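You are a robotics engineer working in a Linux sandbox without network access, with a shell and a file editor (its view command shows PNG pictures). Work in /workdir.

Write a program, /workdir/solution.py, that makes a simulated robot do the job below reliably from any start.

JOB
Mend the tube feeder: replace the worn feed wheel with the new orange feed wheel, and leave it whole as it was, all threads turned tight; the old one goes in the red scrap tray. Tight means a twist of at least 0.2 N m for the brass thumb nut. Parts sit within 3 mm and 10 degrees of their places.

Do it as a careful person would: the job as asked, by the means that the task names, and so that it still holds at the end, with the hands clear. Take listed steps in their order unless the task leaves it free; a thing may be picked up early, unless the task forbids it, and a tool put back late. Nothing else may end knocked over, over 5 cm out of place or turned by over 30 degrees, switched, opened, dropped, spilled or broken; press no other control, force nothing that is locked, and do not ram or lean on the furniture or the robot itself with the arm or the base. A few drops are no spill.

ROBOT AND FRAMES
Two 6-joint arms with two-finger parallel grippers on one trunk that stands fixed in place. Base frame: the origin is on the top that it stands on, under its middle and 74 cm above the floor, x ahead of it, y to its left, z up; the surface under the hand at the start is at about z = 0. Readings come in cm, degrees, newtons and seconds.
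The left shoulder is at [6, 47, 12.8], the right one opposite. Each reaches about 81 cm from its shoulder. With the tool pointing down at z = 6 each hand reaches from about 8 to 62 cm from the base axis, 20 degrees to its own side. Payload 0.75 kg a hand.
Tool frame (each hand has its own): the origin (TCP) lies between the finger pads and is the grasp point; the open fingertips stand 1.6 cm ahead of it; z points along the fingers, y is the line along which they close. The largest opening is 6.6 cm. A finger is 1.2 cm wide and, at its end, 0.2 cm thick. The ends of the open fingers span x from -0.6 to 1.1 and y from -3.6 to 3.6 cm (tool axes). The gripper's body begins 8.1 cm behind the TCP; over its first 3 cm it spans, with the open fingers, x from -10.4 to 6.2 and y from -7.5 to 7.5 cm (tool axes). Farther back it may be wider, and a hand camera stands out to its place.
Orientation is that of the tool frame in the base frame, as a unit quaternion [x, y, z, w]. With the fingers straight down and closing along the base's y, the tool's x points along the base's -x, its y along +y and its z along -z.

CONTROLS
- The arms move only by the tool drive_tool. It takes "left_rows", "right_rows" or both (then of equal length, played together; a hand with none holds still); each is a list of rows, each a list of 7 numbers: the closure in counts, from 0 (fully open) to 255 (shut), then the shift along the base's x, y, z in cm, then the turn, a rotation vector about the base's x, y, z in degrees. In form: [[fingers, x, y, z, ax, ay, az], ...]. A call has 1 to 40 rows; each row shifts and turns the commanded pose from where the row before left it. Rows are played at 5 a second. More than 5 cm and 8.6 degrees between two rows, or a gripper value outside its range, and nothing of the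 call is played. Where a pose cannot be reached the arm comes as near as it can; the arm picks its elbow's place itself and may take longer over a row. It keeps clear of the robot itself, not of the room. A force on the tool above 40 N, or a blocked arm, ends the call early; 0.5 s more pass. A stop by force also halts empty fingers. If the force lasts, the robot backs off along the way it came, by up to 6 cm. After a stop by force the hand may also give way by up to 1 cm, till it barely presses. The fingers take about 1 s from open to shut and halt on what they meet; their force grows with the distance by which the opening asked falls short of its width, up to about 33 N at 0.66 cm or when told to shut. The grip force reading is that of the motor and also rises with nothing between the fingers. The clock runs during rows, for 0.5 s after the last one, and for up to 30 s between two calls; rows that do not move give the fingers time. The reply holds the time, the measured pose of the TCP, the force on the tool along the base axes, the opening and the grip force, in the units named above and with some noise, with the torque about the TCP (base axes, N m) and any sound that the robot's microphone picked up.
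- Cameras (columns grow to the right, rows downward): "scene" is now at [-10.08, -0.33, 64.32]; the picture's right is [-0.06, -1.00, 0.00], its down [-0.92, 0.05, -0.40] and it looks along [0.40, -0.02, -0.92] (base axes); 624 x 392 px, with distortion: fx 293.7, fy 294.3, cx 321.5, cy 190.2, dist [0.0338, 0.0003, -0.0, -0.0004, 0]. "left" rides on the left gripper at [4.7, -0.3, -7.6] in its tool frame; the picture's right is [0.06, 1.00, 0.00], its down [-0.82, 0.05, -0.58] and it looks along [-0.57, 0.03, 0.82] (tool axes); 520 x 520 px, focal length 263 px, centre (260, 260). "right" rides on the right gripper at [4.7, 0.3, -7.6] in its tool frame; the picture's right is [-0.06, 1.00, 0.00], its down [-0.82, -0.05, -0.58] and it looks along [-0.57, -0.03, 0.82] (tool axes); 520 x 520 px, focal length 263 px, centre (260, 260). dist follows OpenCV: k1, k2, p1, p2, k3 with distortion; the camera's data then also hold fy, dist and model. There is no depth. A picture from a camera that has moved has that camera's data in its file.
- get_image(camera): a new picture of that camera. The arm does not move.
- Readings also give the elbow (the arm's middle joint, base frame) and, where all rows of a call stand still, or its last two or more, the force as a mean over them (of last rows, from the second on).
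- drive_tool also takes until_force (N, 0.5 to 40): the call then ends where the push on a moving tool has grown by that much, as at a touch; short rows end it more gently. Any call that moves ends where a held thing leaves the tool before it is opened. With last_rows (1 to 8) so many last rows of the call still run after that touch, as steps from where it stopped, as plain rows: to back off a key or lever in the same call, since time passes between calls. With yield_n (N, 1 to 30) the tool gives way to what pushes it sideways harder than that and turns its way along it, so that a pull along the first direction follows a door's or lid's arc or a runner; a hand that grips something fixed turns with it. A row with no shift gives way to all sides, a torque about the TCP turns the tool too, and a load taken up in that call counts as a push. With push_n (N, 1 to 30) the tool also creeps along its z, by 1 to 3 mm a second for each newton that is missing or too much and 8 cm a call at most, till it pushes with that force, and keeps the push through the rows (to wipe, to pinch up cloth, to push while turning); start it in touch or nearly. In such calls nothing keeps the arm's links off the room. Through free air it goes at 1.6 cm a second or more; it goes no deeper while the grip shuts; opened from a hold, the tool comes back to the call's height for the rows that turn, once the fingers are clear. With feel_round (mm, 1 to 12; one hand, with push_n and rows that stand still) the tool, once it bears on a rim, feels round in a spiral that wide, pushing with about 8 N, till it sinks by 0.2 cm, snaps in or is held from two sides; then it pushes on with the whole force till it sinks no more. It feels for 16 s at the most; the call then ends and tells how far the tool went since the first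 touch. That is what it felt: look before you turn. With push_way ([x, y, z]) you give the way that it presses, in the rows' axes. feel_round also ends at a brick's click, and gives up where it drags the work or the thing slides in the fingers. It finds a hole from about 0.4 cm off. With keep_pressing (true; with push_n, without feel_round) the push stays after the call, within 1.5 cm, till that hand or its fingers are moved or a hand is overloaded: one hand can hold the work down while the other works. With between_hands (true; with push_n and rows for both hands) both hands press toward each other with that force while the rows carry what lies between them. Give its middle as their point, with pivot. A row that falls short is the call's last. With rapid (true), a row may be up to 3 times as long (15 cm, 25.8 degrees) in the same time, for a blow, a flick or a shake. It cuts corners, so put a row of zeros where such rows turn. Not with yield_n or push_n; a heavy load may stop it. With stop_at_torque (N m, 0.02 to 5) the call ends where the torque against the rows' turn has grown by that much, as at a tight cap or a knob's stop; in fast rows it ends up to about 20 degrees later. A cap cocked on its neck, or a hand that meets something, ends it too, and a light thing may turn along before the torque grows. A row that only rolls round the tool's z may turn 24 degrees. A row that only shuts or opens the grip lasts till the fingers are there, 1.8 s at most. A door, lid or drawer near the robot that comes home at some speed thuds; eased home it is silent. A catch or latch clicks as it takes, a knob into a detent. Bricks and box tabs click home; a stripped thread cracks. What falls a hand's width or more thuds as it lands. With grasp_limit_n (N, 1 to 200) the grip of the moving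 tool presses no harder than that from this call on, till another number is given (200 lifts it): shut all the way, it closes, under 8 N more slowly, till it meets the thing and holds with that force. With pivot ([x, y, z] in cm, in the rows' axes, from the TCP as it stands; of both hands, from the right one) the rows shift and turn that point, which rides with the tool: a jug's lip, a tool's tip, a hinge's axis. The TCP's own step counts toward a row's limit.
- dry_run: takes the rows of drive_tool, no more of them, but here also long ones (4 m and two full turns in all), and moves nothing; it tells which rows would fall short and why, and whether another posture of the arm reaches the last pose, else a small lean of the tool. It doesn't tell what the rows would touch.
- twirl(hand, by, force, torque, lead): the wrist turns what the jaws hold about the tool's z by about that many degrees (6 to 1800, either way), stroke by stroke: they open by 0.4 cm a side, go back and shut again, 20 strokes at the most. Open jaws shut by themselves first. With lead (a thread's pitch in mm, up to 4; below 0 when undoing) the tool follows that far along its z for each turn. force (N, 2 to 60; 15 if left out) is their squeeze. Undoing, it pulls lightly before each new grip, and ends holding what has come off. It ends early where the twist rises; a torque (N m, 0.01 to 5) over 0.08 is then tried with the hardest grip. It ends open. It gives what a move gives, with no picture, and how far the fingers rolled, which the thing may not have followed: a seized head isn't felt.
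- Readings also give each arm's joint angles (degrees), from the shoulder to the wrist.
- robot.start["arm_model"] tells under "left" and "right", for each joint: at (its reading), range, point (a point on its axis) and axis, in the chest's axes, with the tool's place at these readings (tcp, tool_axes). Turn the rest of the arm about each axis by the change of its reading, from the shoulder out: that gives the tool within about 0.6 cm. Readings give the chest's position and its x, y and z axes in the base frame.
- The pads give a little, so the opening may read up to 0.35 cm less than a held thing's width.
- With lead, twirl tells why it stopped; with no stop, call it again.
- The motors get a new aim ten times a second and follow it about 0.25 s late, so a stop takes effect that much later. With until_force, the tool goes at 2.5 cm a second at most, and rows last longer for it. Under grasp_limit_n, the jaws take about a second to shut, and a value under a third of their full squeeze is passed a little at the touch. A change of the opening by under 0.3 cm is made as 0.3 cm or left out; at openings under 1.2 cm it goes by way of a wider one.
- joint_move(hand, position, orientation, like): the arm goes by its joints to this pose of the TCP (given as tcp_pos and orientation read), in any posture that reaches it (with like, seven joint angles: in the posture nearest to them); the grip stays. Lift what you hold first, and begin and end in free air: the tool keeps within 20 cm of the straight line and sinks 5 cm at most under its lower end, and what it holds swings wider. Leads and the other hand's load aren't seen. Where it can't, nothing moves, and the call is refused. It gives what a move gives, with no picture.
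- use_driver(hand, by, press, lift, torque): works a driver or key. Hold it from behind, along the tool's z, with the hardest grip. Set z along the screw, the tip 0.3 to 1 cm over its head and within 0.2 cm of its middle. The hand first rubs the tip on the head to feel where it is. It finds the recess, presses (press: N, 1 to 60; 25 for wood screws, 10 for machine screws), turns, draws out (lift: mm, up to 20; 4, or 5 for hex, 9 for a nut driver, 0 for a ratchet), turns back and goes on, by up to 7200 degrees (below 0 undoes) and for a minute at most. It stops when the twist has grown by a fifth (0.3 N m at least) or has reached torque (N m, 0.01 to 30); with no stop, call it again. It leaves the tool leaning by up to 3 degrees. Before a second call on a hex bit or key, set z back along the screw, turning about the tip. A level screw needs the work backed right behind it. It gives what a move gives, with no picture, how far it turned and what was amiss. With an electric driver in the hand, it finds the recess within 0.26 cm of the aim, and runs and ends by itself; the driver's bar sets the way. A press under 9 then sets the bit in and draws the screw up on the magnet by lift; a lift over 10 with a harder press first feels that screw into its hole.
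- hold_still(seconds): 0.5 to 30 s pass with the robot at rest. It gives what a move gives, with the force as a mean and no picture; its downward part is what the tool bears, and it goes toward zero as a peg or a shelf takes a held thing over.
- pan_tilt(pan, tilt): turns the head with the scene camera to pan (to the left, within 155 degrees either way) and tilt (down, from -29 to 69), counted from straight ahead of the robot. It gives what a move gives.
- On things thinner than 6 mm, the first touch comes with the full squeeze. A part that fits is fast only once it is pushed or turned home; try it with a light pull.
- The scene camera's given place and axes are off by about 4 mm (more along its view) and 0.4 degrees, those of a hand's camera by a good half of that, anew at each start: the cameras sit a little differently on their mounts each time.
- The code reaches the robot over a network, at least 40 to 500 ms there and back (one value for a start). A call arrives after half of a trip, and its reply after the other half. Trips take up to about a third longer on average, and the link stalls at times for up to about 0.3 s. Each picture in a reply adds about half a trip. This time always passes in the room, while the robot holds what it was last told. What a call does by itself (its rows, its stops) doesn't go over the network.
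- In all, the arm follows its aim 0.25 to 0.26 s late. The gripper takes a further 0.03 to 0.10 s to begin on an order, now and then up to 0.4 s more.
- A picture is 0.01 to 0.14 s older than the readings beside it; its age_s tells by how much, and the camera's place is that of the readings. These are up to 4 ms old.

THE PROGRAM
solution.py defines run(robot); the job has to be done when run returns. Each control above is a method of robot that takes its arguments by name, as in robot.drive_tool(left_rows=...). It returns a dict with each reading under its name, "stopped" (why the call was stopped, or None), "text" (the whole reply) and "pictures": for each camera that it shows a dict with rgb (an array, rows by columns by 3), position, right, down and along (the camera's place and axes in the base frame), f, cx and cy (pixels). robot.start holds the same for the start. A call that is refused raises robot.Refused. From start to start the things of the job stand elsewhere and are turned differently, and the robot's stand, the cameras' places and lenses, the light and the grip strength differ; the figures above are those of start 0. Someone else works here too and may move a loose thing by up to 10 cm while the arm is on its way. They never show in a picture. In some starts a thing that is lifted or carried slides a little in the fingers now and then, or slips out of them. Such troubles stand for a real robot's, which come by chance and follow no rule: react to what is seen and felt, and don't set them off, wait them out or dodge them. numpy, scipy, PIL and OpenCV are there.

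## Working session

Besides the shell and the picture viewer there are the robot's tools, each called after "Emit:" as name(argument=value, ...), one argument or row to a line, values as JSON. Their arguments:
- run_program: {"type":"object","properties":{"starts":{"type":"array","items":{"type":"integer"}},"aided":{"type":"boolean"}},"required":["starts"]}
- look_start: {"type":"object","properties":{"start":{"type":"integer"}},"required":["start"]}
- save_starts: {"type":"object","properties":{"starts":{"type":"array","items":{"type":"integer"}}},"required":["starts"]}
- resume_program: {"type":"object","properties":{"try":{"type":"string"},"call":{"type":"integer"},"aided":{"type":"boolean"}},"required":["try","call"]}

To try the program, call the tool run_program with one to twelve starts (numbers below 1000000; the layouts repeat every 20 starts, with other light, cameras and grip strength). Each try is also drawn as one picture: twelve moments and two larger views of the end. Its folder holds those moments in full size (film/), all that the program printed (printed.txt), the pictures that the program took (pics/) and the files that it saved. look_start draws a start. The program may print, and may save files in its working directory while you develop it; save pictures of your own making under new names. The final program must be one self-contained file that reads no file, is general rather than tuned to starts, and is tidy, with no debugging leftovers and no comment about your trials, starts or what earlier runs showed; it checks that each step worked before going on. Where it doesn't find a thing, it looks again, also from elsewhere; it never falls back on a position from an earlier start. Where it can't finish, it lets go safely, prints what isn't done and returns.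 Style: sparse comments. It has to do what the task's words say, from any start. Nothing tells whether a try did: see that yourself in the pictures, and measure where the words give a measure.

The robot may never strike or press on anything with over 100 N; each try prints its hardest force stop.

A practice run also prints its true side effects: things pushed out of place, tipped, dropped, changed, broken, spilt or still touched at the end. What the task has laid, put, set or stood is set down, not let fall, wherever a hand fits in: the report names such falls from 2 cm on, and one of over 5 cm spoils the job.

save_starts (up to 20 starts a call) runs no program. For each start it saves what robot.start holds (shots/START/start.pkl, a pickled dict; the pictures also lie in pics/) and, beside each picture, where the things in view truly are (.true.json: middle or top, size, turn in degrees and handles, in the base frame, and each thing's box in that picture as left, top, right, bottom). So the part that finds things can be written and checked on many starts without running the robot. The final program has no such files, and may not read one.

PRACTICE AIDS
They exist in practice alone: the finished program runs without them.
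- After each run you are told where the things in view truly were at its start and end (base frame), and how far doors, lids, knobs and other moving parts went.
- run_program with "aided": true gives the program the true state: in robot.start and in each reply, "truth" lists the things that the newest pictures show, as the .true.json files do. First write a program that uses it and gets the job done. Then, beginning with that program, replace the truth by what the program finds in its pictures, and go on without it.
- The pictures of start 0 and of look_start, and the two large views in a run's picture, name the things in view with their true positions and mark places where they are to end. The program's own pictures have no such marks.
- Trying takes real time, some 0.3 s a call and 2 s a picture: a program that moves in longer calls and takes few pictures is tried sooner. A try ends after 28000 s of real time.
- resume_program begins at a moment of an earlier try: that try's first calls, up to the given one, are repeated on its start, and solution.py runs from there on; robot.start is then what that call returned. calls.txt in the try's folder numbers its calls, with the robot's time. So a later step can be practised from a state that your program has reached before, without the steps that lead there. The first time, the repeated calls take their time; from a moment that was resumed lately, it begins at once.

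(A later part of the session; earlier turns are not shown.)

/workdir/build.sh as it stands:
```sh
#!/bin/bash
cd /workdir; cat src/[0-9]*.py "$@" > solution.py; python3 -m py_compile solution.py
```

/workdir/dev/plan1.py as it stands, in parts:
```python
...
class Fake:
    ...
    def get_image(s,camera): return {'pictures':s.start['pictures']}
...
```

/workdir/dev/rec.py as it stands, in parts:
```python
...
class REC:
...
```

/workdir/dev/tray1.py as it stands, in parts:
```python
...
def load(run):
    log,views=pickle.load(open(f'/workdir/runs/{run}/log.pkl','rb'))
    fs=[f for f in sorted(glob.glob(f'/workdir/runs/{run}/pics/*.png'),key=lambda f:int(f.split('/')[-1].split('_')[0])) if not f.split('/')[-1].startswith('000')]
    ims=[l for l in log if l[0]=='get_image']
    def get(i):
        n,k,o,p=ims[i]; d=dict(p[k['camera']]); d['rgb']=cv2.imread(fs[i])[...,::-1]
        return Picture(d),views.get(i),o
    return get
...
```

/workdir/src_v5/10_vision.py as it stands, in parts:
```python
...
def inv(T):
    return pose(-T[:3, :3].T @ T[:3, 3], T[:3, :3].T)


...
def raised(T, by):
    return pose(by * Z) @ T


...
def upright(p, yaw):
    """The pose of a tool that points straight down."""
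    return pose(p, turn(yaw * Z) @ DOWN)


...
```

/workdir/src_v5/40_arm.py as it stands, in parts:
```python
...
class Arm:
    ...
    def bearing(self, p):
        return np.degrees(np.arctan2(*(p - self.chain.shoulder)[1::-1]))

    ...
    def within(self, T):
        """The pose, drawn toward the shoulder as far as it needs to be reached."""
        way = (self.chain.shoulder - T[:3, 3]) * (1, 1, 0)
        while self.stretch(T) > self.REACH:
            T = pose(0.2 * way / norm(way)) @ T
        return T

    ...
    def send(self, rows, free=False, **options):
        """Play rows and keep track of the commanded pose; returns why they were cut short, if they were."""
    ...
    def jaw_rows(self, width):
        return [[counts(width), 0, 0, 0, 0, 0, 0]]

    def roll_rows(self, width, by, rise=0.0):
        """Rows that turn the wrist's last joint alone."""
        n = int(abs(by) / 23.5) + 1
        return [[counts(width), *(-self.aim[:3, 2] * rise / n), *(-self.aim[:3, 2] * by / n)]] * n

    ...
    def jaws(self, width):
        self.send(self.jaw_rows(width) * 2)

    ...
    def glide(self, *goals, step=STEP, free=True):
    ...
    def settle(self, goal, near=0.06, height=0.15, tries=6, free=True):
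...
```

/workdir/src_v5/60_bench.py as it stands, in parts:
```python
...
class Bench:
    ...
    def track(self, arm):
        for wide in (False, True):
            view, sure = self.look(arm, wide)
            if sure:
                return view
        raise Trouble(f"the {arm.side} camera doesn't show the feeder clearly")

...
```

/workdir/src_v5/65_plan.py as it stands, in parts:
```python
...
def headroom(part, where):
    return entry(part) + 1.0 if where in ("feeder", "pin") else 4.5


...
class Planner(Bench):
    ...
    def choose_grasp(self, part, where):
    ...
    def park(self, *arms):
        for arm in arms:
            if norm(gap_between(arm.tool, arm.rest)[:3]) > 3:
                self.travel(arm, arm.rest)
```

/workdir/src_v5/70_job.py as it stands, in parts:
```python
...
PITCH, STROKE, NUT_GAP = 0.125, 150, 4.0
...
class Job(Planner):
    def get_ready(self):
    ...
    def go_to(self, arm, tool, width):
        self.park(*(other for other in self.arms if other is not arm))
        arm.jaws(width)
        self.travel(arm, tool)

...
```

View /workdir/view/ends.png

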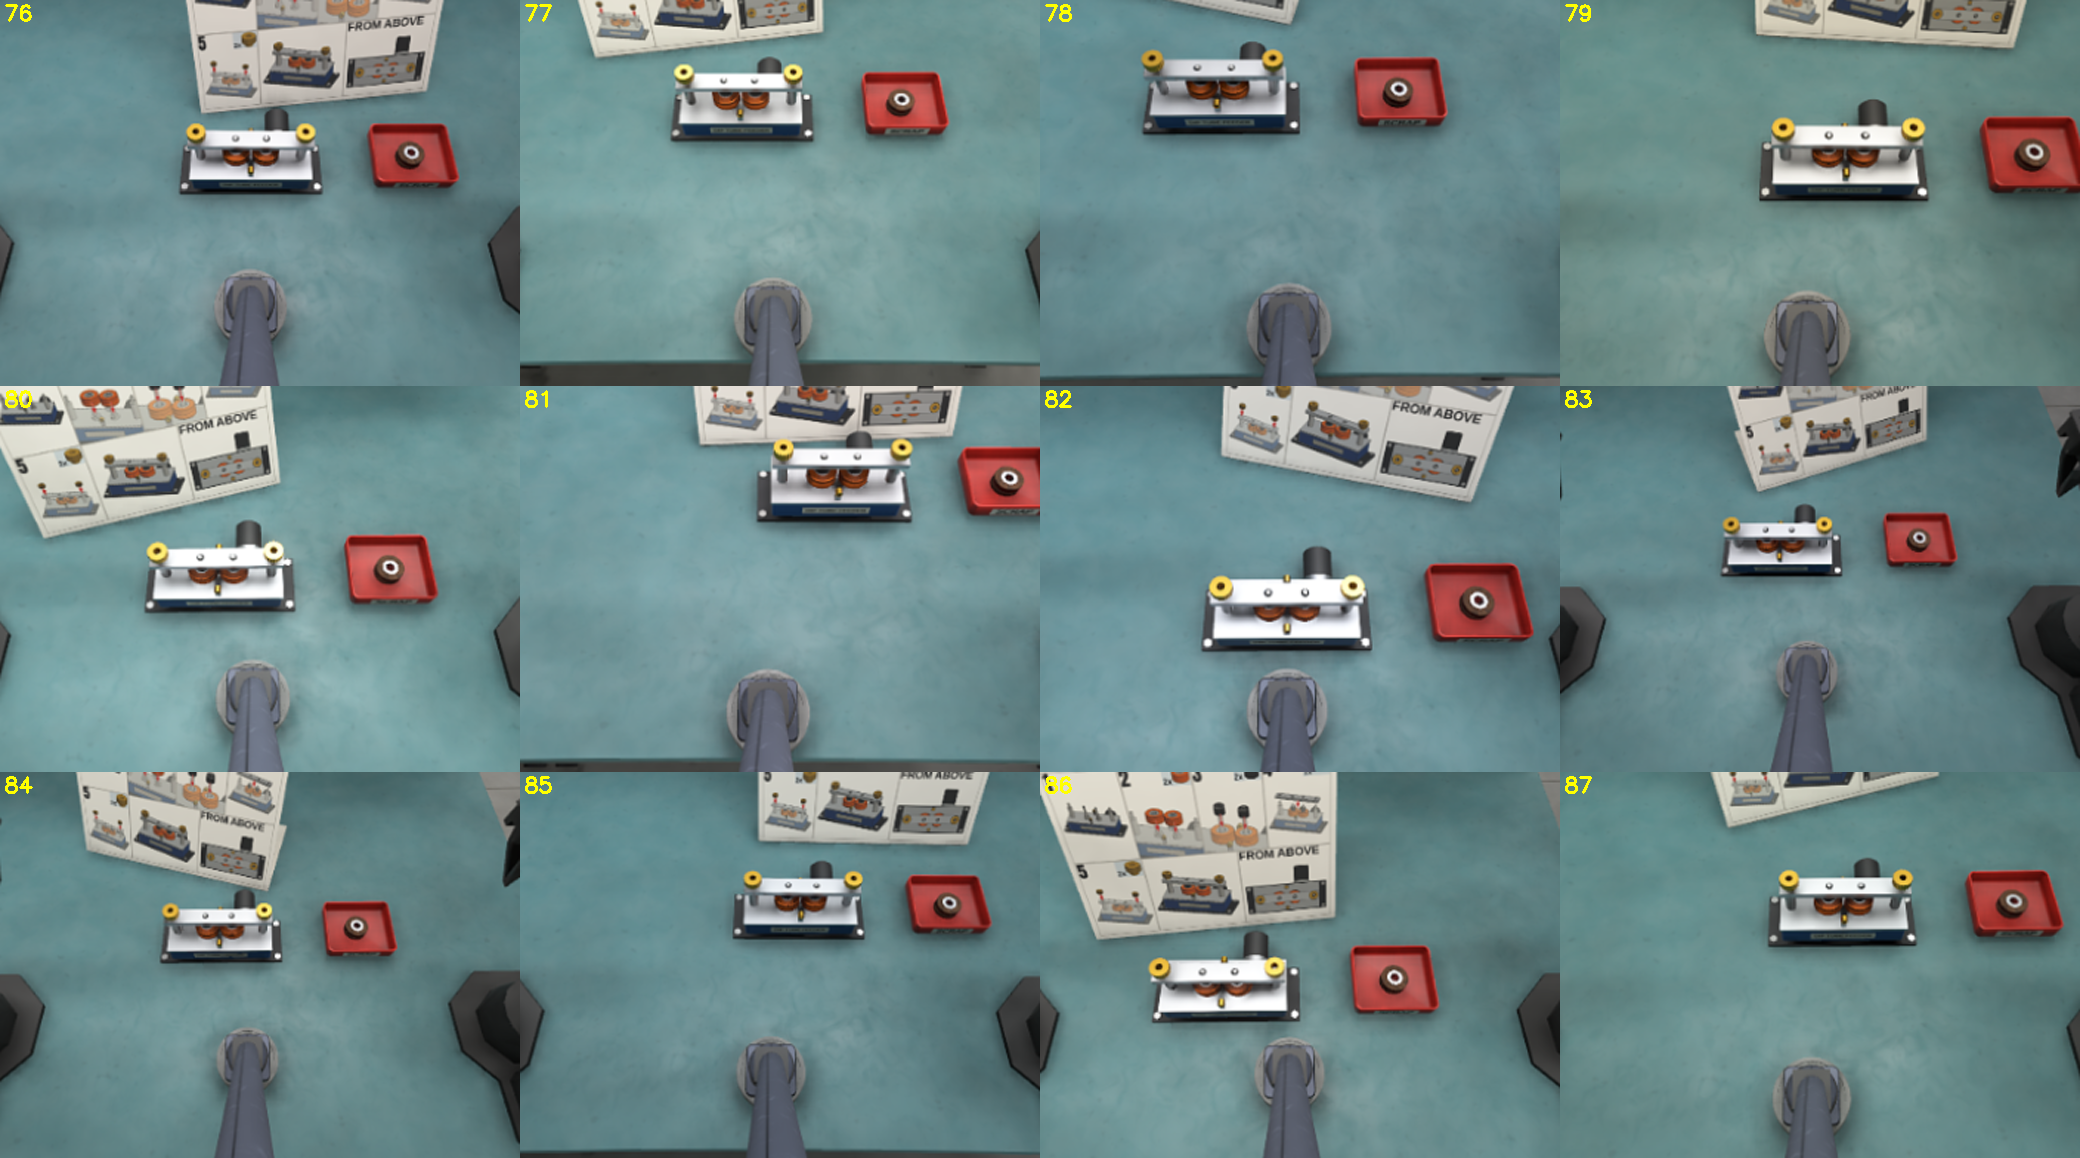

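```bash
cd /workdir && cat > dev/t_check.py <<'EOF'


def mend(self):
    R = self.robot
    self.get_ready()
    for part in self.parts[:2]:
        arm, held = self.choose_grasp(part, "table")
        home = self.home(part); middle = arm.bearing(home[:3, 3])
        def nut():
            R.get_image(camera=arm.side)
            return [(t['centre'][2], round(t['yaw'])) for t in R.truth if 'nut' in t['name'] and abs(t['centre'][1] - home[1, 3]) < 2]
        self.go_to(arm, raised(home, headroom(part, "feeder")) @ inv(held), NUT_GAP)
        self.track(arm)
        arm.settle(upright(home[:3, 3] + 1.25 * Z, arm.yaw), 0.15, 0.2); self.track(arm)
        print(part.name, "before", nut())
        for stroke in range(3):
            arm.send(arm.jaw_rows(NUT_GAP) + arm.roll_rows(NUT_GAP, middle + 48 - arm.yaw))
            self.track(arm)
            arm.settle(upright(home[:3, 3] + 1.05 * Z, arm.yaw), 0.1)
            arm.send(arm.roll_rows(NUT_GAP, -8)); free = arm.twist
            arm.jaws(0); out = []
            for _ in range(6):
                arm.send(arm.roll_rows(0, -5) + arm.jaw_rows(0) * 2); out.append((round(arm.twist - free, 2), nut()[0][1]))
            print("  free", round(free, 2), out)
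        arm.jaws(NUT_GAP); arm.glide(arm.within(raised(arm.tool, 2.5)), step=0.8)
    self.park(*self.arms)
Job.mend = mend; Job.report = lambda self: None
_init = REC.__init__
def init(self, robot):
    _init(self, robot)
    if "arm_model" not in self.start:
        self.start = {**pickle.load(open('/workdir/shots/18/start.pkl', 'rb')), **self.start}
REC.__init__ = init
EOF
./build.sh dev/rec.py dev/t_check.py; tail -1 runs/027_start80/calls.txt
```

```text
733 1235.2 s drive_tool
```

Emit:
resume_program(
  try="027_start78",
  call=685,
  aided=true,
)

```text
start 78: the program ran to its end; ended at 1127 s after 149 calls; force stops 0; side effects: none; picture: runs/028_start78/film.png
truly, at the start (base frame, cm): orange feed wheel middle [22.8, 7.0, 1.0], turned 22.0 degrees; orange feed wheel middle [33.0, 7.7, 6.6], turned -90.0 degrees; bearing bridge middle [33.0, 10.0, 9.8], turned -90.0 degrees; brass thumb nut middle [33.0, 18.0, 11.3], turned -90.0 degrees; brass thumb nut middle [33.0, 2.0, 11.3], turned -90.0 degrees; worn feed wheel middle [33.0, 12.3, 6.6], turned -90.0 degrees; scrap top [35.0, -17.0, 0.4], turned -90.0 degrees; red scrap tray middle [35.0, -17.0, 1.5], turned -90.0 degrees; leaflet middle [64.2, 17.4, 13.3], turned -105.0 degrees
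truly, at the end (base frame, cm): orange feed wheel middle [33.0, 12.3, 6.6], turned 90.0 degrees; orange feed wheel middle [33.0, 7.7, 6.6], turned -90.0 degrees; bearing bridge middle [33.0, 10.0, 9.8], turned -90.0 degrees; brass thumb nut middle [33.0, 18.0, 11.3], turned 48.0 degrees; brass thumb nut middle [33.0, 2.0, 11.3], turned 110.0 degrees; worn feed wheel middle [35.0, -17.0, 1.4], turned -120.0 degrees; scrap top [35.0, -17.0, 0.4], turned -90.0 degrees; red scrap tray middle [35.0, -17.0, 1.5], turned -90.0 degrees
left thumb nut before [(11.3, 52)]
  free 0.09 [(0.25, 51), (0.27, 51), (0.29, 51), (0.25, 51), (0.3, 51), (0.26, 50)]
  free 0.06 [(0.19, 50), (0.27, 50), (0.35, 50), (0.33, 50), (0.31, 49), (0.41, 49)]
  free 0.07 [(0.23, 49), (0.29, 49), (0.36, 49), (0.34, 48), (0.32, 48), (0.29, 48)]
right thumb nut before [(11.3, 113)]
  free 0.06 [(0.3, 112), (0.21, 112), (0.26, 112), (0.24, 112), (0.19, 112), (0.28, 112)]
  free 0.04 [(0.27, 111), (0.19, 111), (0.32, 111), (0.26, 111), (0.23, 111), (0.34, 111)]
  free 0.06 [(0.3, 110), (0.31, 110), (0.2, 110), (0.09, 110), (0.34, 110), (0.31, 110)]
```

Emit:
resume_program(
  try="027_start80",
  call=733,
  aided=true,
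)

```text
start 80: the program ran to its end; ended at 1428 s after 156 calls; force stops 0; side effects: none; picture: runs/029_start80/film.png
truly, at the start (base frame, cm): orange feed wheel middle [9.6, -1.2, 1.0], turned -19.0 degrees; orange feed wheel middle [18.0, 2.7, 6.6], turned -90.0 degrees; bearing bridge middle [18.0, 5.0, 9.8], turned -90.0 degrees; brass thumb nut middle [18.0, 13.0, 11.3], turned -90.0 degrees; brass thumb nut middle [18.0, -3.0, 11.3], turned -90.0 degrees; worn feed wheel middle [18.0, 7.3, 6.6], turned -90.0 degrees; scrap top [20.0, -22.0, 0.4], turned -90.0 degrees; leaflet middle [41.6, 17.4, 13.3], turned -75.0 degrees; red scrap tray middle [20.0, -22.0, 1.5], turned -90.0 degrees
truly, at the end (base frame, cm): orange feed wheel middle [18.0, 7.3, 6.6], turned 90.0 degrees; orange feed wheel middle [18.0, 2.7, 6.6], turned -90.0 degrees; bearing bridge middle [18.0, 4.9, 9.8], turned -90.0 degrees; brass thumb nut middle [18.0, 13.0, 11.3], turned 56.0 degrees; brass thumb nut middle [18.0, -3.0, 11.3], turned 98.0 degrees; worn feed wheel middle [20.0, -22.1, 1.4], turned -120.0 degrees; scrap top [20.0, -22.0, 0.4], turned -90.0 degrees; red scrap tray middle [20.0, -22.0, 1.5], turned -90.0 degrees; leaflet middle [41.6, 17.4, 13.3], turned -75.0 degrees
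left thumb nut before [(11.3, 59)]
  free 0.06 [(0.11, 59), (0.26, 59), (0.35, 59), (0.23, 58), (0.27, 58), (0.34, 58)]
  free 0.07 [(0.25, 58), (0.25, 58), (0.22, 57), (0.22, 57), (0.25, 57), (0.36, 57)]
  free 0.06 [(0.22, 57), (0.26, 57), (0.26, 56), (0.23, 56), (0.31, 56), (0.35, 56)]
right thumb nut before [(11.3, 102)]
  free 0.08 [(0.25, 102), (0.33, 101), (0.19, 101), (0.12, 101), (0.29, 101), (0.39, 101)]
  free 0.05 [(0.36, 100), (0.33, 100), (0.26, 100), (0.37, 100), (0.36, 99), (0.18, 99)]
  free 0.07 [(0.27, 99), (0.3, 99), (0.2, 99), (0.31, 99), (0.16, 99), (0.3, 98)]
```

```bash
cd /workdir && cp final_v5.py solution.py && cmp solution.py runs/027_start78/solution.py && echo restored
```

```text
restored
```

Emit:
run_program(
  starts=[88,89,90,91,92,93,94,95,96,97,98,99],
)

```text
start 88: the program ran to its end; ended at 1006 s after 651 calls; force stops 0; side effects: none; picture: runs/030_start88/film.png
truly, at the start (base frame, cm): orange feed wheel middle [14.3, 23.4, 1.0], turned -117.0 degrees; orange feed wheel middle [18.0, 2.7, 6.6], turned -90.0 degrees; bearing bridge middle [18.0, 5.0, 9.8], turned -90.0 degrees; brass thumb nut middle [18.0, 13.0, 11.3], turned -90.0 degrees; brass thumb nut middle [18.0, -3.0, 11.3], turned -90.0 degrees; worn feed wheel middle [18.0, 7.3, 6.6], turned -90.0 degrees; scrap top [20.0, -22.0, 0.4], turned -90.0 degrees; leaflet middle [49.0, -6.1, 13.3], turned -95.0 degrees; red scrap tray middle [20.0, -22.0, 1.5], turned -90.0 degrees
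truly, at the end (base frame, cm): orange feed wheel middle [18.0, 7.3, 6.6], turned -90.0 degrees; orange feed wheel middle [18.0, 2.7, 6.6], turned -90.0 degrees; bearing bridge middle [18.0, 5.0, 9.8], turned -90.0 degrees; brass thumb nut middle [18.0, 13.0, 11.3], turned 42.0 degrees; brass thumb nut middle [18.0, -3.0, 11.3], turned 49.0 degrees; worn feed wheel middle [20.1, -21.8, 1.4], turned -117.0 degrees; scrap top [20.0, -22.0, 0.4], turned -90.0 degrees; red scrap tray middle [20.0, -22.0, 1.5], turned -90.0 degrees
Trying the bridge again: it slipped out of the fingers.
Trying the spacer again: the spacer isn't where it was seen.
The feeder is mended.

start 89: the program ran to its end; ended at 923 s after 618 calls; force stops 0; side effects: none; picture: runs/030_start89/film.png
truly, at the start (base frame, cm): orange feed wheel middle [21.9, 29.0, 1.0], turned -60.0 degrees; orange feed wheel middle [23.0, 2.7, 6.6], turned -90.0 degrees; bearing bridge middle [23.0, 5.0, 9.8], turned -90.0 degrees; brass thumb nut middle [23.0, 13.0, 11.3], turned -90.0 degrees; brass thumb nut middle [23.0, -3.0, 11.3], turned -90.0 degrees; worn feed wheel middle [23.0, 7.3, 6.6], turned -90.0 degrees; scrap top [25.0, -22.0, 0.4], turned -90.0 degrees; red scrap tray middle [25.0, -22.0, 1.5], turned -90.0 degrees; leaflet middle [52.8, -5.6, 13.3], turned -86.0 degrees
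truly, at the end (base frame, cm): orange feed wheel middle [23.0, 7.3, 6.6], turned -90.0 degrees; orange feed wheel middle [23.0, 2.7, 6.6], turned -90.0 degrees; bearing bridge middle [23.0, 5.0, 9.8], turned -90.0 degrees; brass thumb nut middle [23.0, 13.0, 11.3], turned 40.0 degrees; brass thumb nut middle [23.0, -3.0, 11.3], turned 18.0 degrees; worn feed wheel middle [25.2, -21.8, 1.4], turned -120.0 degrees; scrap top [25.0, -22.0, 0.4], turned -90.0 degrees; red scrap tray middle [25.0, -22.0, 1.5], turned -90.0 degrees
The feeder is mended.

start 90: the program ran to its end; ended at 966 s after 679 calls; force stops 0; side effects: none; picture: runs/030_start90/film.png
truly, at the start (base frame, cm): orange feed wheel middle [30.8, 23.2, 1.0], turned 100.0 degrees; orange feed wheel middle [28.0, -2.3, 6.6], turned -90.0 degrees; bearing bridge middle [28.0, 0.0, 9.8], turned -90.0 degrees; brass thumb nut middle [28.0, 8.0, 11.3], turned -90.0 degrees; brass thumb nut middle [28.0, -8.0, 11.3], turned -90.0 degrees; worn feed wheel middle [28.0, 2.3, 6.6], turned -90.0 degrees; scrap top [30.0, -27.0, 0.4], turned -90.0 degrees; red scrap tray middle [30.0, -27.0, 1.5], turned -90.0 degrees; leaflet middle [54.6, 12.9, 13.3], turned -71.0 degrees
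truly, at the end (base frame, cm): orange feed wheel middle [28.0, 2.3, 6.6], turned 31.0 degrees; orange feed wheel middle [28.0, -2.3, 6.6], turned -90.0 degrees; bearing bridge middle [28.0, 0.0, 9.8], turned -90.0 degrees; brass thumb nut middle [28.0, 8.0, 11.3], turned 48.0 degrees; brass thumb nut middle [28.0, -8.0, 11.3], turned 53.0 degrees; worn feed wheel middle [30.1, -27.0, 1.4], turned -136.0 degrees; scrap top [30.0, -27.0, 0.4], turned -90.0 degrees; red scrap tray middle [30.0, -27.0, 1.5], turned -90.0 degrees
The feeder is mended.

start 91: the program ran to its end; ended at 1097 s after 678 calls; force stops 0; side effects: none; picture: runs/030_start91/film.png
truly, at the start (base frame, cm): orange feed wheel middle [7.7, 30.9, 1.0], turned 76.0 degrees; orange feed wheel middle [13.0, 2.7, 6.6], turned -90.0 degrees; bearing bridge middle [13.0, 5.0, 9.8], turned -90.0 degrees; brass thumb nut middle [13.0, 13.0, 11.3], turned -90.0 degrees; brass thumb nut middle [13.0, -3.0, 11.3], turned -90.0 degrees; worn feed wheel middle [13.0, 7.3, 6.6], turned -90.0 degrees; scrap top [15.0, -22.0, 0.4], turned -90.0 degrees; leaflet middle [47.0, 13.0, 13.3], turned -82.0 degrees; red scrap tray middle [15.0, -22.0, 1.5], turned -90.0 degrees
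truly, at the end (base frame, cm): orange feed wheel middle [13.0, 7.3, 6.6], turned 90.0 degrees; orange feed wheel middle [13.0, 2.7, 6.6], turned -90.0 degrees; bearing bridge middle [13.0, 5.0, 9.8], turned -90.0 degrees; brass thumb nut middle [13.0, 13.0, 11.3], turned 56.0 degrees; brass thumb nut middle [13.0, -3.0, 11.3], turned -32.0 degrees; worn feed wheel middle [15.2, -21.7, 1.4], turned -105.0 degrees; scrap top [15.0, -22.0, 0.4], turned -90.0 degrees; red scrap tray middle [15.0, -22.0, 1.5], turned -90.0 degrees; leaflet middle [47.0, 13.0, 13.3], turned -82.0 degrees
Trying the right thumb nut again: it slipped out of the fingers.
Trying the bridge again: it slipped out of the fingers.
The feeder is mended.

start 92: the program ran to its end; ended at 1246 s after 715 calls; force stops 0; side effects: none; picture: runs/030_start92/film.png
truly, at the start (base frame, cm): orange feed wheel middle [18.5, 17.6, 1.0], turned 43.0 degrees; orange feed wheel middle [23.0, -2.3, 6.6], turned -90.0 degrees; bearing bridge middle [23.0, 0.0, 9.8], turned -90.0 degrees; brass thumb nut middle [23.0, 8.0, 11.3], turned -90.0 degrees; brass thumb nut middle [23.0, -8.0, 11.3], turned -90.0 degrees; worn feed wheel middle [23.0, 2.3, 6.6], turned -90.0 degrees; scrap top [25.0, -27.0, 0.4], turned -90.0 degrees; leaflet middle [42.9, 7.1, 13.3], turned -79.0 degrees; red scrap tray middle [25.0, -27.0, 1.5], turned -90.0 degrees
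truly, at the end (base frame, cm): orange feed wheel middle [23.0, 2.3, 6.6], turned -30.0 degrees; orange feed wheel middle [23.0, -2.3, 6.6], turned -90.0 degrees; bearing bridge middle [23.0, 0.0, 9.8], turned -90.0 degrees; brass thumb nut middle [23.0, 8.0, 11.3], turned 46.0 degrees; brass thumb nut middle [23.0, -8.0, 11.3], turned 102.0 degrees; worn feed wheel middle [25.1, -27.1, 1.4], turned -135.0 degrees; scrap top [25.0, -27.0, 0.4], turned -90.0 degrees; red scrap tray middle [25.0, -27.0, 1.5], turned -90.0 degrees; leaflet middle [42.9, 7.1, 13.3], turned -79.0 degrees
Trying the bridge again: it slipped out of the fingers.
The feeder is mended.

start 93: the program ran to its end; ended at 1052 s after 668 calls; force stops 0; side effects: none; picture: runs/030_start93/film.png
truly, at the start (base frame, cm): orange feed wheel middle [32.9, 6.0, 1.0], turned 1.0 degrees; orange feed wheel middle [18.0, 2.7, 6.6], turned -90.0 degrees; bearing bridge middle [18.0, 5.0, 9.8], turned -90.0 degrees; brass thumb nut middle [18.0, 13.0, 11.3], turned -90.0 degrees; brass thumb nut middle [18.0, -3.0, 11.3], turned -90.0 degrees; worn feed wheel middle [18.0, 7.3, 6.6], turned -90.0 degrees; scrap top [20.0, -22.0, 0.4], turned -90.0 degrees; leaflet middle [47.2, 9.6, 13.3], turned -92.0 degrees; red scrap tray middle [20.0, -22.0, 1.5], turned -90.0 degrees
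truly, at the end (base frame, cm): orange feed wheel middle [18.0, 7.3, 6.6], turned 30.0 degrees; orange feed wheel middle [18.0, 2.7, 6.6], turned -90.0 degrees; bearing bridge middle [18.0, 5.0, 9.8], turned -90.0 degrees; brass thumb nut middle [18.0, 13.0, 11.3], turned 55.0 degrees; brass thumb nut middle [18.0, -3.0, 11.3], turned 48.0 degrees; worn feed wheel middle [20.0, -22.0, 1.4], turned -118.0 degrees; scrap top [20.0, -22.0, 0.4], turned -90.0 degrees; red scrap tray middle [20.0, -22.0, 1.5], turned -90.0 degrees; leaflet middle [47.2, 9.6, 13.3], turned -92.0 degrees
Trying the bridge again: it slipped out of the fingers.
The feeder is mended.

start 94: the program ran to its end; ended at 1265 s after 689 calls; force stops 0; side effects: none; picture: runs/030_start94/film.png
truly, at the start (base frame, cm): orange feed wheel middle [18.5, 5.9, 1.0], turned 26.0 degrees; orange feed wheel middle [28.0, -7.3, 6.6], turned -90.0 degrees; bearing bridge middle [28.0, -5.0, 9.8], turned -90.0 degrees; brass thumb nut middle [28.0, 3.0, 11.3], turned -90.0 degrees; brass thumb nut middle [28.0, -13.0, 11.3], turned -90.0 degrees; worn feed wheel middle [28.0, -2.7, 6.6], turned -90.0 degrees; scrap top [30.0, -32.0, 0.4], turned -90.0 degrees; red scrap tray middle [30.0, -32.0, 1.5], turned -90.0 degrees; leaflet middle [56.8, 0.8, 13.3], turned -92.0 degrees
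truly, at the end (base frame, cm): orange feed wheel middle [28.0, -2.7, 6.6], turned -30.0 degrees; orange feed wheel middle [28.0, -7.3, 6.6], turned -90.0 degrees; bearing bridge middle [28.0, -5.1, 9.8], turned -90.0 degrees; brass thumb nut middle [28.0, 3.0, 11.3], turned 51.0 degrees; brass thumb nut middle [28.0, -13.0, 11.3], turned 40.0 degrees; worn feed wheel middle [30.3, -32.2, 1.4], turned -150.0 degrees; scrap top [30.1, -32.3, 0.4], turned -90.0 degrees; red scrap tray middle [30.1, -32.3, 1.5], turned -90.0 degrees
Trying the right thumb nut again: it slipped out of the fingers.
Trying the bridge again: it slipped out of the fingers.
The feeder is mended.

start 95: the program ran to its end; ended at 1138 s after 598 calls; force stops 0; side effects: none; picture: runs/030_start95/film.png
truly, at the start (base frame, cm): orange feed wheel middle [35.6, 7.9, 1.0], turned -176.0 degrees; orange feed wheel middle [23.0, 2.7, 6.6], turned -90.0 degrees; bearing bridge middle [23.0, 5.0, 9.8], turned -90.0 degrees; brass thumb nut middle [23.0, 13.0, 11.3], turned -90.0 degrees; brass thumb nut middle [23.0, -3.0, 11.3], turned -90.0 degrees; worn feed wheel middle [23.0, 7.3, 6.6], turned -90.0 degrees; scrap top [25.0, -22.0, 0.4], turned -90.0 degrees; red scrap tray middle [25.0, -22.0, 1.5], turned -90.0 degrees; leaflet middle [52.3, 4.2, 13.3], turned -82.0 degrees
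truly, at the end (base frame, cm): orange feed wheel middle [23.0, 7.3, 6.6], turned -151.0 degrees; orange feed wheel middle [23.0, 2.7, 6.6], turned -90.0 degrees; bearing bridge middle [23.0, 5.0, 9.8], turned -90.0 degrees; brass thumb nut middle [23.0, 13.0, 11.3], turned 48.0 degrees; brass thumb nut middle [23.0, -3.0, 11.3], turned 37.0 degrees; worn feed wheel middle [25.0, -21.9, 1.4], turned -120.0 degrees; scrap top [25.0, -22.0, 0.4], turned -90.0 degrees; red scrap tray middle [25.0, -22.0, 1.5], turned -90.0 degrees
The feeder is mended.

start 96: the program ran to its end; ended at 821 s after 487 calls; force stops 0; side effects: none; picture: runs/030_start96/film.png
truly, at the start (base frame, cm): orange feed wheel middle [35.8, 23.8, 1.0], turned -43.0 degrees; orange feed wheel middle [23.0, -2.3, 6.6], turned -90.0 degrees; bearing bridge middle [23.0, 0.0, 9.8], turned -90.0 degrees; brass thumb nut middle [23.0, 8.0, 11.3], turned -90.0 degrees; brass thumb nut middle [23.0, -8.0, 11.3], turned -90.0 degrees; worn feed wheel middle [23.0, 2.3, 6.6], turned -90.0 degrees; scrap top [25.0, -27.0, 0.4], turned -90.0 degrees; leaflet middle [46.3, -10.7, 13.3], turned -83.0 degrees; red scrap tray middle [25.0, -27.0, 1.5], turned -90.0 degrees
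truly, at the end (base frame, cm): orange feed wheel middle [23.0, 2.3, 6.6], turned -90.0 degrees; black spacer middle [23.0, 2.3, 8.4], turned -76.0 degrees; orange feed wheel middle [23.0, -2.3, 6.6], turned -90.0 degrees; black spacer middle [23.0, -2.3, 8.4], turned -90.0 degrees; bearing bridge middle [15.9, -5.5, 0.5], turned -91.0 degrees; brass thumb nut middle [21.8, 18.3, 1.0], turned 12.0 degrees; brass thumb nut middle [11.8, -11.6, 1.0], turned -4.0 degrees; worn feed wheel middle [25.2, -26.8, 1.4], turned -136.0 degrees; scrap top [25.0, -27.0, 0.4], turned -90.0 degrees; red scrap tray middle [25.0, -27.0, 1.5], turned -90.0 degrees; leaflet middle [46.3, -10.7, 13.3], turned -83.0 degrees
Trying the bridge again: it slipped out of the fingers.
Trying the bridge again: no hand gets at the bridge.
Trying the bridge again: no hand gets at the bridge.
Trying the bridge again: no hand gets at the bridge.
Trying the bridge again: no hand gets at the bridge.
Trying the bridge again: no hand gets at the bridge.
Trying the bridge again: no hand gets at the bridge.
Trying the bridge again: no hand gets at the bridge.
Trying the bridge again: no hand gets at the bridge.
Trying the bridge again: no hand gets at the bridge.
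Trying the bridge again: no hand gets at the bridge.
Trying the bridge again: no hand gets at the bridge.
Trying the bridge again: no hand gets at the bridge.
Trying the bridge again: no hand gets at the bridge.
Stopped: the bridge didn't get to its place.
Not done: the left thumb nut is not fitted.
Not done: the right thumb nut is not fitted.
Not done: the bridge is not fitted.
The job is not done.

start 97: the program ran to its end; ended at 1017 s after 660 calls; force stops 0; side effects: none; picture: runs/030_start97/film.png
truly, at the start (base frame, cm): orange feed wheel middle [20.0, 3.2, 1.0], turned 149.0 degrees; orange feed wheel middle [33.0, 2.7, 6.6], turned -90.0 degrees; bearing bridge middle [33.0, 5.0, 9.8], turned -90.0 degrees; brass thumb nut middle [33.0, 13.0, 11.3], turned -90.0 degrees; brass thumb nut middle [33.0, -3.0, 11.3], turned -90.0 degrees; worn feed wheel middle [33.0, 7.3, 6.6], turned -90.0 degrees; scrap top [35.0, -22.0, 0.4], turned -90.0 degrees; red scrap tray middle [35.0, -22.0, 1.5], turned -90.0 degrees; leaflet middle [58.3, 12.7, 13.3], turned -82.0 degrees
truly, at the end (base frame, cm): orange feed wheel middle [33.0, 7.3, 6.6], turned 149.0 degrees; black spacer middle [33.0, 7.3, 8.4], turned -91.0 degrees; orange feed wheel middle [33.0, 2.7, 6.6], turned -90.0 degrees; black spacer middle [33.0, 2.7, 8.4], turned -90.0 degrees; bearing bridge middle [33.0, 5.0, 9.8], turned -90.0 degrees; brass thumb nut middle [33.0, 13.0, 11.3], turned 57.0 degrees; brass thumb nut middle [33.0, -3.0, 11.3], turned 54.0 degrees; worn feed wheel middle [35.2, -21.9, 1.4], turned -135.0 degrees; scrap top [35.0, -22.0, 0.4], turned -90.0 degrees; red scrap tray middle [35.0, -22.0, 1.5], turned -90.0 degrees
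The feeder is mended.

start 98: the program ran to its end; ended at 971 s after 669 calls; force stops 0; side effects: none; picture: runs/030_start98/film.png
truly, at the start (base frame, cm): orange feed wheel middle [22.8, 7.0, 1.0], turned 22.0 degrees; orange feed wheel middle [33.0, 7.7, 6.6], turned -90.0 degrees; bearing bridge middle [33.0, 10.0, 9.8], turned -90.0 degrees; brass thumb nut middle [33.0, 18.0, 11.3], turned -90.0 degrees; brass thumb nut middle [33.0, 2.0, 11.3], turned -90.0 degrees; worn feed wheel middle [33.0, 12.3, 6.6], turned -90.0 degrees; scrap top [35.0, -17.0, 0.4], turned -90.0 degrees; red scrap tray middle [35.0, -17.0, 1.5], turned -90.0 degrees; leaflet middle [64.2, 17.4, 13.3], turned -105.0 degrees
truly, at the end (base frame, cm): orange feed wheel middle [33.0, 12.3, 6.6], turned 89.0 degrees; orange feed wheel middle [33.0, 7.7, 6.6], turned -90.0 degrees; black spacer middle [33.0, 7.7, 8.4], turned -90.0 degrees; bearing bridge middle [33.0, 10.0, 9.8], turned -90.0 degrees; brass thumb nut middle [33.0, 18.0, 11.3], turned 51.0 degrees; brass thumb nut middle [33.0, 2.0, 11.3], turned 50.0 degrees; worn feed wheel middle [35.0, -16.9, 1.4], turned -135.0 degrees; scrap top [35.0, -17.0, 0.4], turned -90.0 degrees; red scrap tray middle [35.0, -17.0, 1.5], turned -90.0 degrees
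The feeder is mended.

start 99: the program ran to its end; ended at 1001 s after 650 calls; force stops 0; side effects: none; picture: runs/030_start99/film.png
truly, at the start (base frame, cm): orange feed wheel middle [14.0, -10.1, 1.0], turned -168.0 degrees; orange feed wheel middle [23.0, -7.3, 6.6], turned -90.0 degrees; bearing bridge middle [23.0, -5.0, 9.8], turned -90.0 degrees; brass thumb nut middle [23.0, 3.0, 11.3], turned -90.0 degrees; brass thumb nut middle [23.0, -13.0, 11.3], turned -90.0 degrees; worn feed wheel middle [23.0, -2.7, 6.6], turned -90.0 degrees; scrap top [25.0, -32.0, 0.4], turned -90.0 degrees; red scrap tray middle [25.0, -32.0, 1.5], turned -90.0 degrees
truly, at the end (base frame, cm): orange feed wheel middle [23.0, -2.7, 6.6], turned 89.0 degrees; orange feed wheel middle [23.0, -7.3, 6.6], turned -90.0 degrees; bearing bridge middle [23.0, -5.0, 9.8], turned -90.0 degrees; brass thumb nut middle [23.0, 3.0, 11.3], turned 37.0 degrees; brass thumb nut middle [23.0, -13.0, 11.3], turned 56.0 degrees; worn feed wheel middle [25.2, -31.9, 1.4], turned -135.0 degrees; scrap top [25.0, -32.0, 0.4], turned -90.0 degrees; red scrap tray middle [25.0, -32.0, 1.5], turned -90.0 degrees
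The feeder is mended.
```

View /workdir/runs/030_start96/film.png

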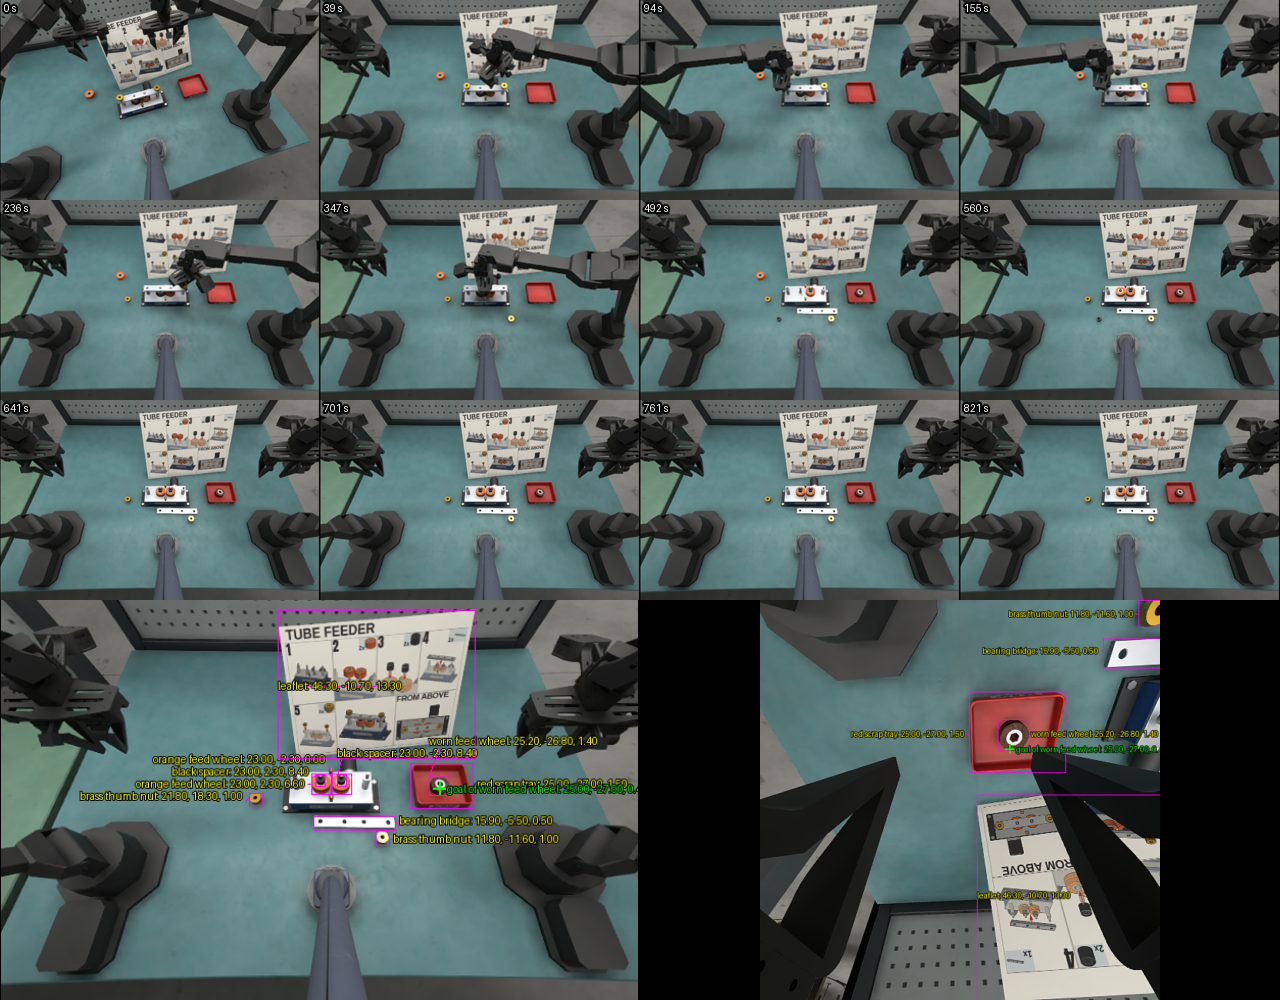

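```bash
cd /workdir && for s in 88 91 92 93 94 96; do echo $s; grep -v "drive_tool$\|get_image$\|dry_run$" runs/030_start$s/calls.txt | head -8 | cut -c1-200; done; for s in 77 82; do echo $s; grep -v "drive_tool$\|get_image$\|dry_run$" runs/027_start$s/calls.txt | head -8 | cut -c1-200; done; grep -B12 "TROUBLE it slipped" runs/02[12]_start*/log.txt runs/019_start*/log.txt | grep "TROUBLE\|====\|travel\|STOPPED\|TEXT" | cut -c1-210
```

```text
88
3 7.3 s pan_tilt
91
3 8.0 s pan_tilt
92
3 8.6 s pan_tilt
93
3 8.5 s pan_tilt
94
3 8.0 s pan_tilt
96
3 8.6 s pan_tilt
77
3 8.4 s pan_tilt
82
3 8.8 s pan_tilt
runs/021_start61/log.txt-[428 p74] travel right [ 32.78 -10.51  14.02] 90 via [ 16.3 -13.1   6.1] [ 22.9 -12.    6.1] [ 22.9 -12.   15. ] [ 32.8 -10.5  15. ]
runs/021_start61/log.txt-[429 p74] drive_tool STOPPED stopped in row 10 (right hand): the held thing left the tool; the commanded pose is now the measured one
runs/021_start61/log.txt:[429 p74] TROUBLE it slipped out of the fingers 
runs/022_start64/log.txt-[152 p20] travel right [ 12.01 -12.04   6.8 ] 75 via [22.9 -3.3 16. ] [18.2 -7.  16. ] [18.2 -7.   8.3] [ 12.  -12.    8.3]
runs/022_start64/log.txt-[153 p20] drive_tool STOPPED stopped in row 8 (right hand): the held thing left the tool; the commanded pose is now the measured one
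runs/022_start64/log.txt:[153 p20] TROUBLE it slipped out of the fingers 
runs/022_start64/log.txt-[386 p67] travel left [23.25  7.31 13.3 ] -70 via [20.1 34.9 26.3] [23.2  7.3 26.3]
runs/022_start64/log.txt-[399 p70] drive_tool STOPPED stopped in row 6 (left hand): the held thing left the tool; the commanded pose is now the measured one
runs/022_start64/log.txt:[399 p70] TROUBLE it slipped out of the fingers 
runs/022_start69/log.txt-[162 p20] travel right [ 12.02 -11.96   6.98] 75 via [22.9 -3.4 15.5] [18.2 -7.1 15.5] [18.2 -7.1  8.5] [ 12.  -12.    8.5]
runs/022_start69/log.txt-[165 p21] drive_tool STOPPED stopped in row 5 (right hand): the held thing left the tool; the commanded pose is now the measured one
runs/022_start69/log.txt:[165 p21] TROUBLE it slipped out of the fingers 
runs/022_start73/log.txt-[449 p85] travel right [18.34 -2.59 14.53] 165 via [30. -8.  6.] [25.6 -6.   6. ] [25.6 -6.  15.5] [18.3 -2.6 15.5]
runs/022_start73/log.txt-[450 p85] drive_tool STOPPED stopped in row 24 (right hand): the held thing left the tool; the commanded pose is now the measured one
runs/022_start73/log.txt:[450 p85] TROUBLE it slipped out of the fingers 
runs/019_start42/log.txt-[153 p20] travel right [ 24.03 -13.96   7.04] 60 via None 15.3
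runs/019_start42/log.txt-[154 p20] drive_tool STOPPED stopped in row 12 (right hand): the held thing left the tool; the commanded pose is now the measured one
runs/019_start42/log.txt:[154 p20] TROUBLE it slipped out of the fingers 
runs/019_start51/log.txt-[185 p24] travel left [12.47  5.19 14.1 ] -90 via None 26.3
runs/019_start51/log.txt-[199 p28] travel left [22.18 21.93  6.23] -15 via None 14.8
runs/019_start51/log.txt-[200 p28] drive_tool STOPPED stopped in row 18 (left hand): the held thing left the tool; the commanded pose is now the measured one
runs/019_start51/log.txt:[200 p28] TROUBLE it slipped out of the fingers 
```

```bash
cd /workdir && cat dev/t_drop.py; sed -n '/^class Shape/,/^NUT/p' src/20_models.py
```

```text
import random
RND = random.Random(); PLAN = dict(part=None, left=None); P_DROP = 0.55
_send = Arm.send
def send(self, rows, free=False, **k):
    part = self.part
    if part is None or part.where != "hand":
        if PLAN['part'] is not None and PLAN['arm'] is self: PLAN['part'] = None
        return _send(self, rows, free, **k)
    if PLAN['part'] is not part:
        n = part.__dict__.setdefault('drops', 0)
        PLAN.update(part=part, arm=self, left=RND.randrange(2, 40) if RND.random() < P_DROP and n < 2 else None)
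    moving = any(abs(v) > 1e-6 for r in rows for v in r[1:4])
    if PLAN['left'] is None or not moving or any(r[0] < 250 for r in rows):
        return _send(self, rows, free, **k)
    if PLAN['left'] >= len(rows):
        PLAN['left'] -= len(rows)
        return _send(self, rows, free, **k)
    n = PLAN['left']; PLAN['left'] = None; part.drops += 1
    c = counts(part.span + 0.6)
    _send(self, rows[:n] + [[c, *r[1:]] for r in rows[n:n + 3]] + [[c, 0, 0, 0, 0, 0, 0]] * 2)
    say("DROP", part.name, "at", (self.tool @ part.held)[:3, 3], "feeder", FEED[0].feeder[:2, 3])
    _send(self, self.jaw_rows(0) * 2)
    raise Slipped("test drop")
Arm.send = send
FEED = []
def mend(self):
    FEED.append(self)
    RND.seed(SEED + int(1000 * self.robot.start['left_tcp_pos'][0] + 100000 * self.robot.start['right_tcp_pos'][1]))
    self.get_ready()
    *upper, worn, new = self.parts
    gone = []
    for part, where in [(p, "table") for p in upper] + [(worn, "tray")] + [(p, "feeder") for p in [new] + upper[::-1]]:
        if part in gone or part.shape is NUT and where == "feeder" and upper[2] in gone:
            continue
        try:
            self.bring(part, where)
        except Hopeless as e:
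            say("HOPELESS", e, TRUTH()); print("HOPELESS", e)
            gone.append(part); self.get_clear()
            if part.where != "lost": return
    self.park(*self.arms)
Job.mend = mend
SEED = 2
class Shape:
    """A prism with rounded corners.

    hold: how far over its middle the TCP takes it; pin: the top of its pin;
    rests: the tilts at which it lies still, each with the number of new grips that bring it upright from there;
    radii: how far round its last place it is looked for; straight edges fit even after a shift along them.
    """

    def __init__(self, edges, colour, half, radius, face, period=0, hold=0.0, pin=0.0, rests=((0, 0),), profile=None):
        self.edges, self.colour, self.half, self.radius = edges, colour, np.array(half, float), radius
        self.period, self.hold, self.pin, self.rests = period, hold, pin, dict(rests)
        self.width = 2 * (half[0] + radius)
        self.reversible = profile is None
        self.radii = (12,) if half[1] else (1.5, 12)
        gap = 0.6 + 0.12 * half[1]
        self.face = outline(np.maximum(self.half - face, 0), max(radius - face, 0), half[2], gap)
        self.ring = outline(half, radius + 0.5 + 0.5 * half[2], 0, 1.3 * gap)
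        self.hull = np.vstack([outline(half, r, z, 1.2) for r, z in profile or ((radius, -half[2]), (radius, half[2]))])

    def fit(self, pic, T, spreads, slack, centre=pose()):
        fit = fit_edges(pic, T, self.edges, spreads, slack, centre)
        return fit._replace(pose=spun(fit.pose, bore_turn(pic, fit.pose))) if self is WHEEL else fit

    def span(self, held):
        """Its width between the fingers."""
        return self.width if abs(held[1, 2]) < 0.7 else 2 * self.half[2]

    def foot(self, T):
        return apply(T, self.hull)[:, 2].min()

    def stood(self, T, floor):
        return raised(T, floor - self.foot(T))

    def postures(self):
        full = 180 if self.reversible else 360
        return [turn(yaw * Z) @ turn(tilt * Y) for tilt in self.rests if tilt < full
                for yaw in (range(0, full, 20) if tilt % 180 else [0])]

    def plain(self, T, last):
        """Of the poses that look like T, the one nearest to last; a tilted one has its y level."""
        if self.reversible and T[:3, 2] @ last[:3, 2] < 0:
            T = T @ pose(R=turn(180 * Y))
        tilt, yaw = tilt_of(T), np.degrees(np.arctan2(T[1, 2], T[0, 2]))
        change = wrap(yaw_of(T) - yaw_of(last), self.period) if self.period else 0
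        if abs(wrap(tilt, 180)) < (3 if self.half[1] else 7):
            tilt, yaw = 0 if self.reversible or tilt < 90 else 180, yaw_of(last) + change
        elif self.half[1]:
            return spun(T, yaw_of(last) + change - yaw_of(T))
        return pose(T[:3, 3], turn(yaw * Z) @ turn(tilt * Y))


ROLLS = ((0, 0), (180, 0), (90, 1))
NUT = Shape(nut_edges, "brass", (0, 0, 1), 1.4, 0.45, hold=1.25, pin=11.2,
```

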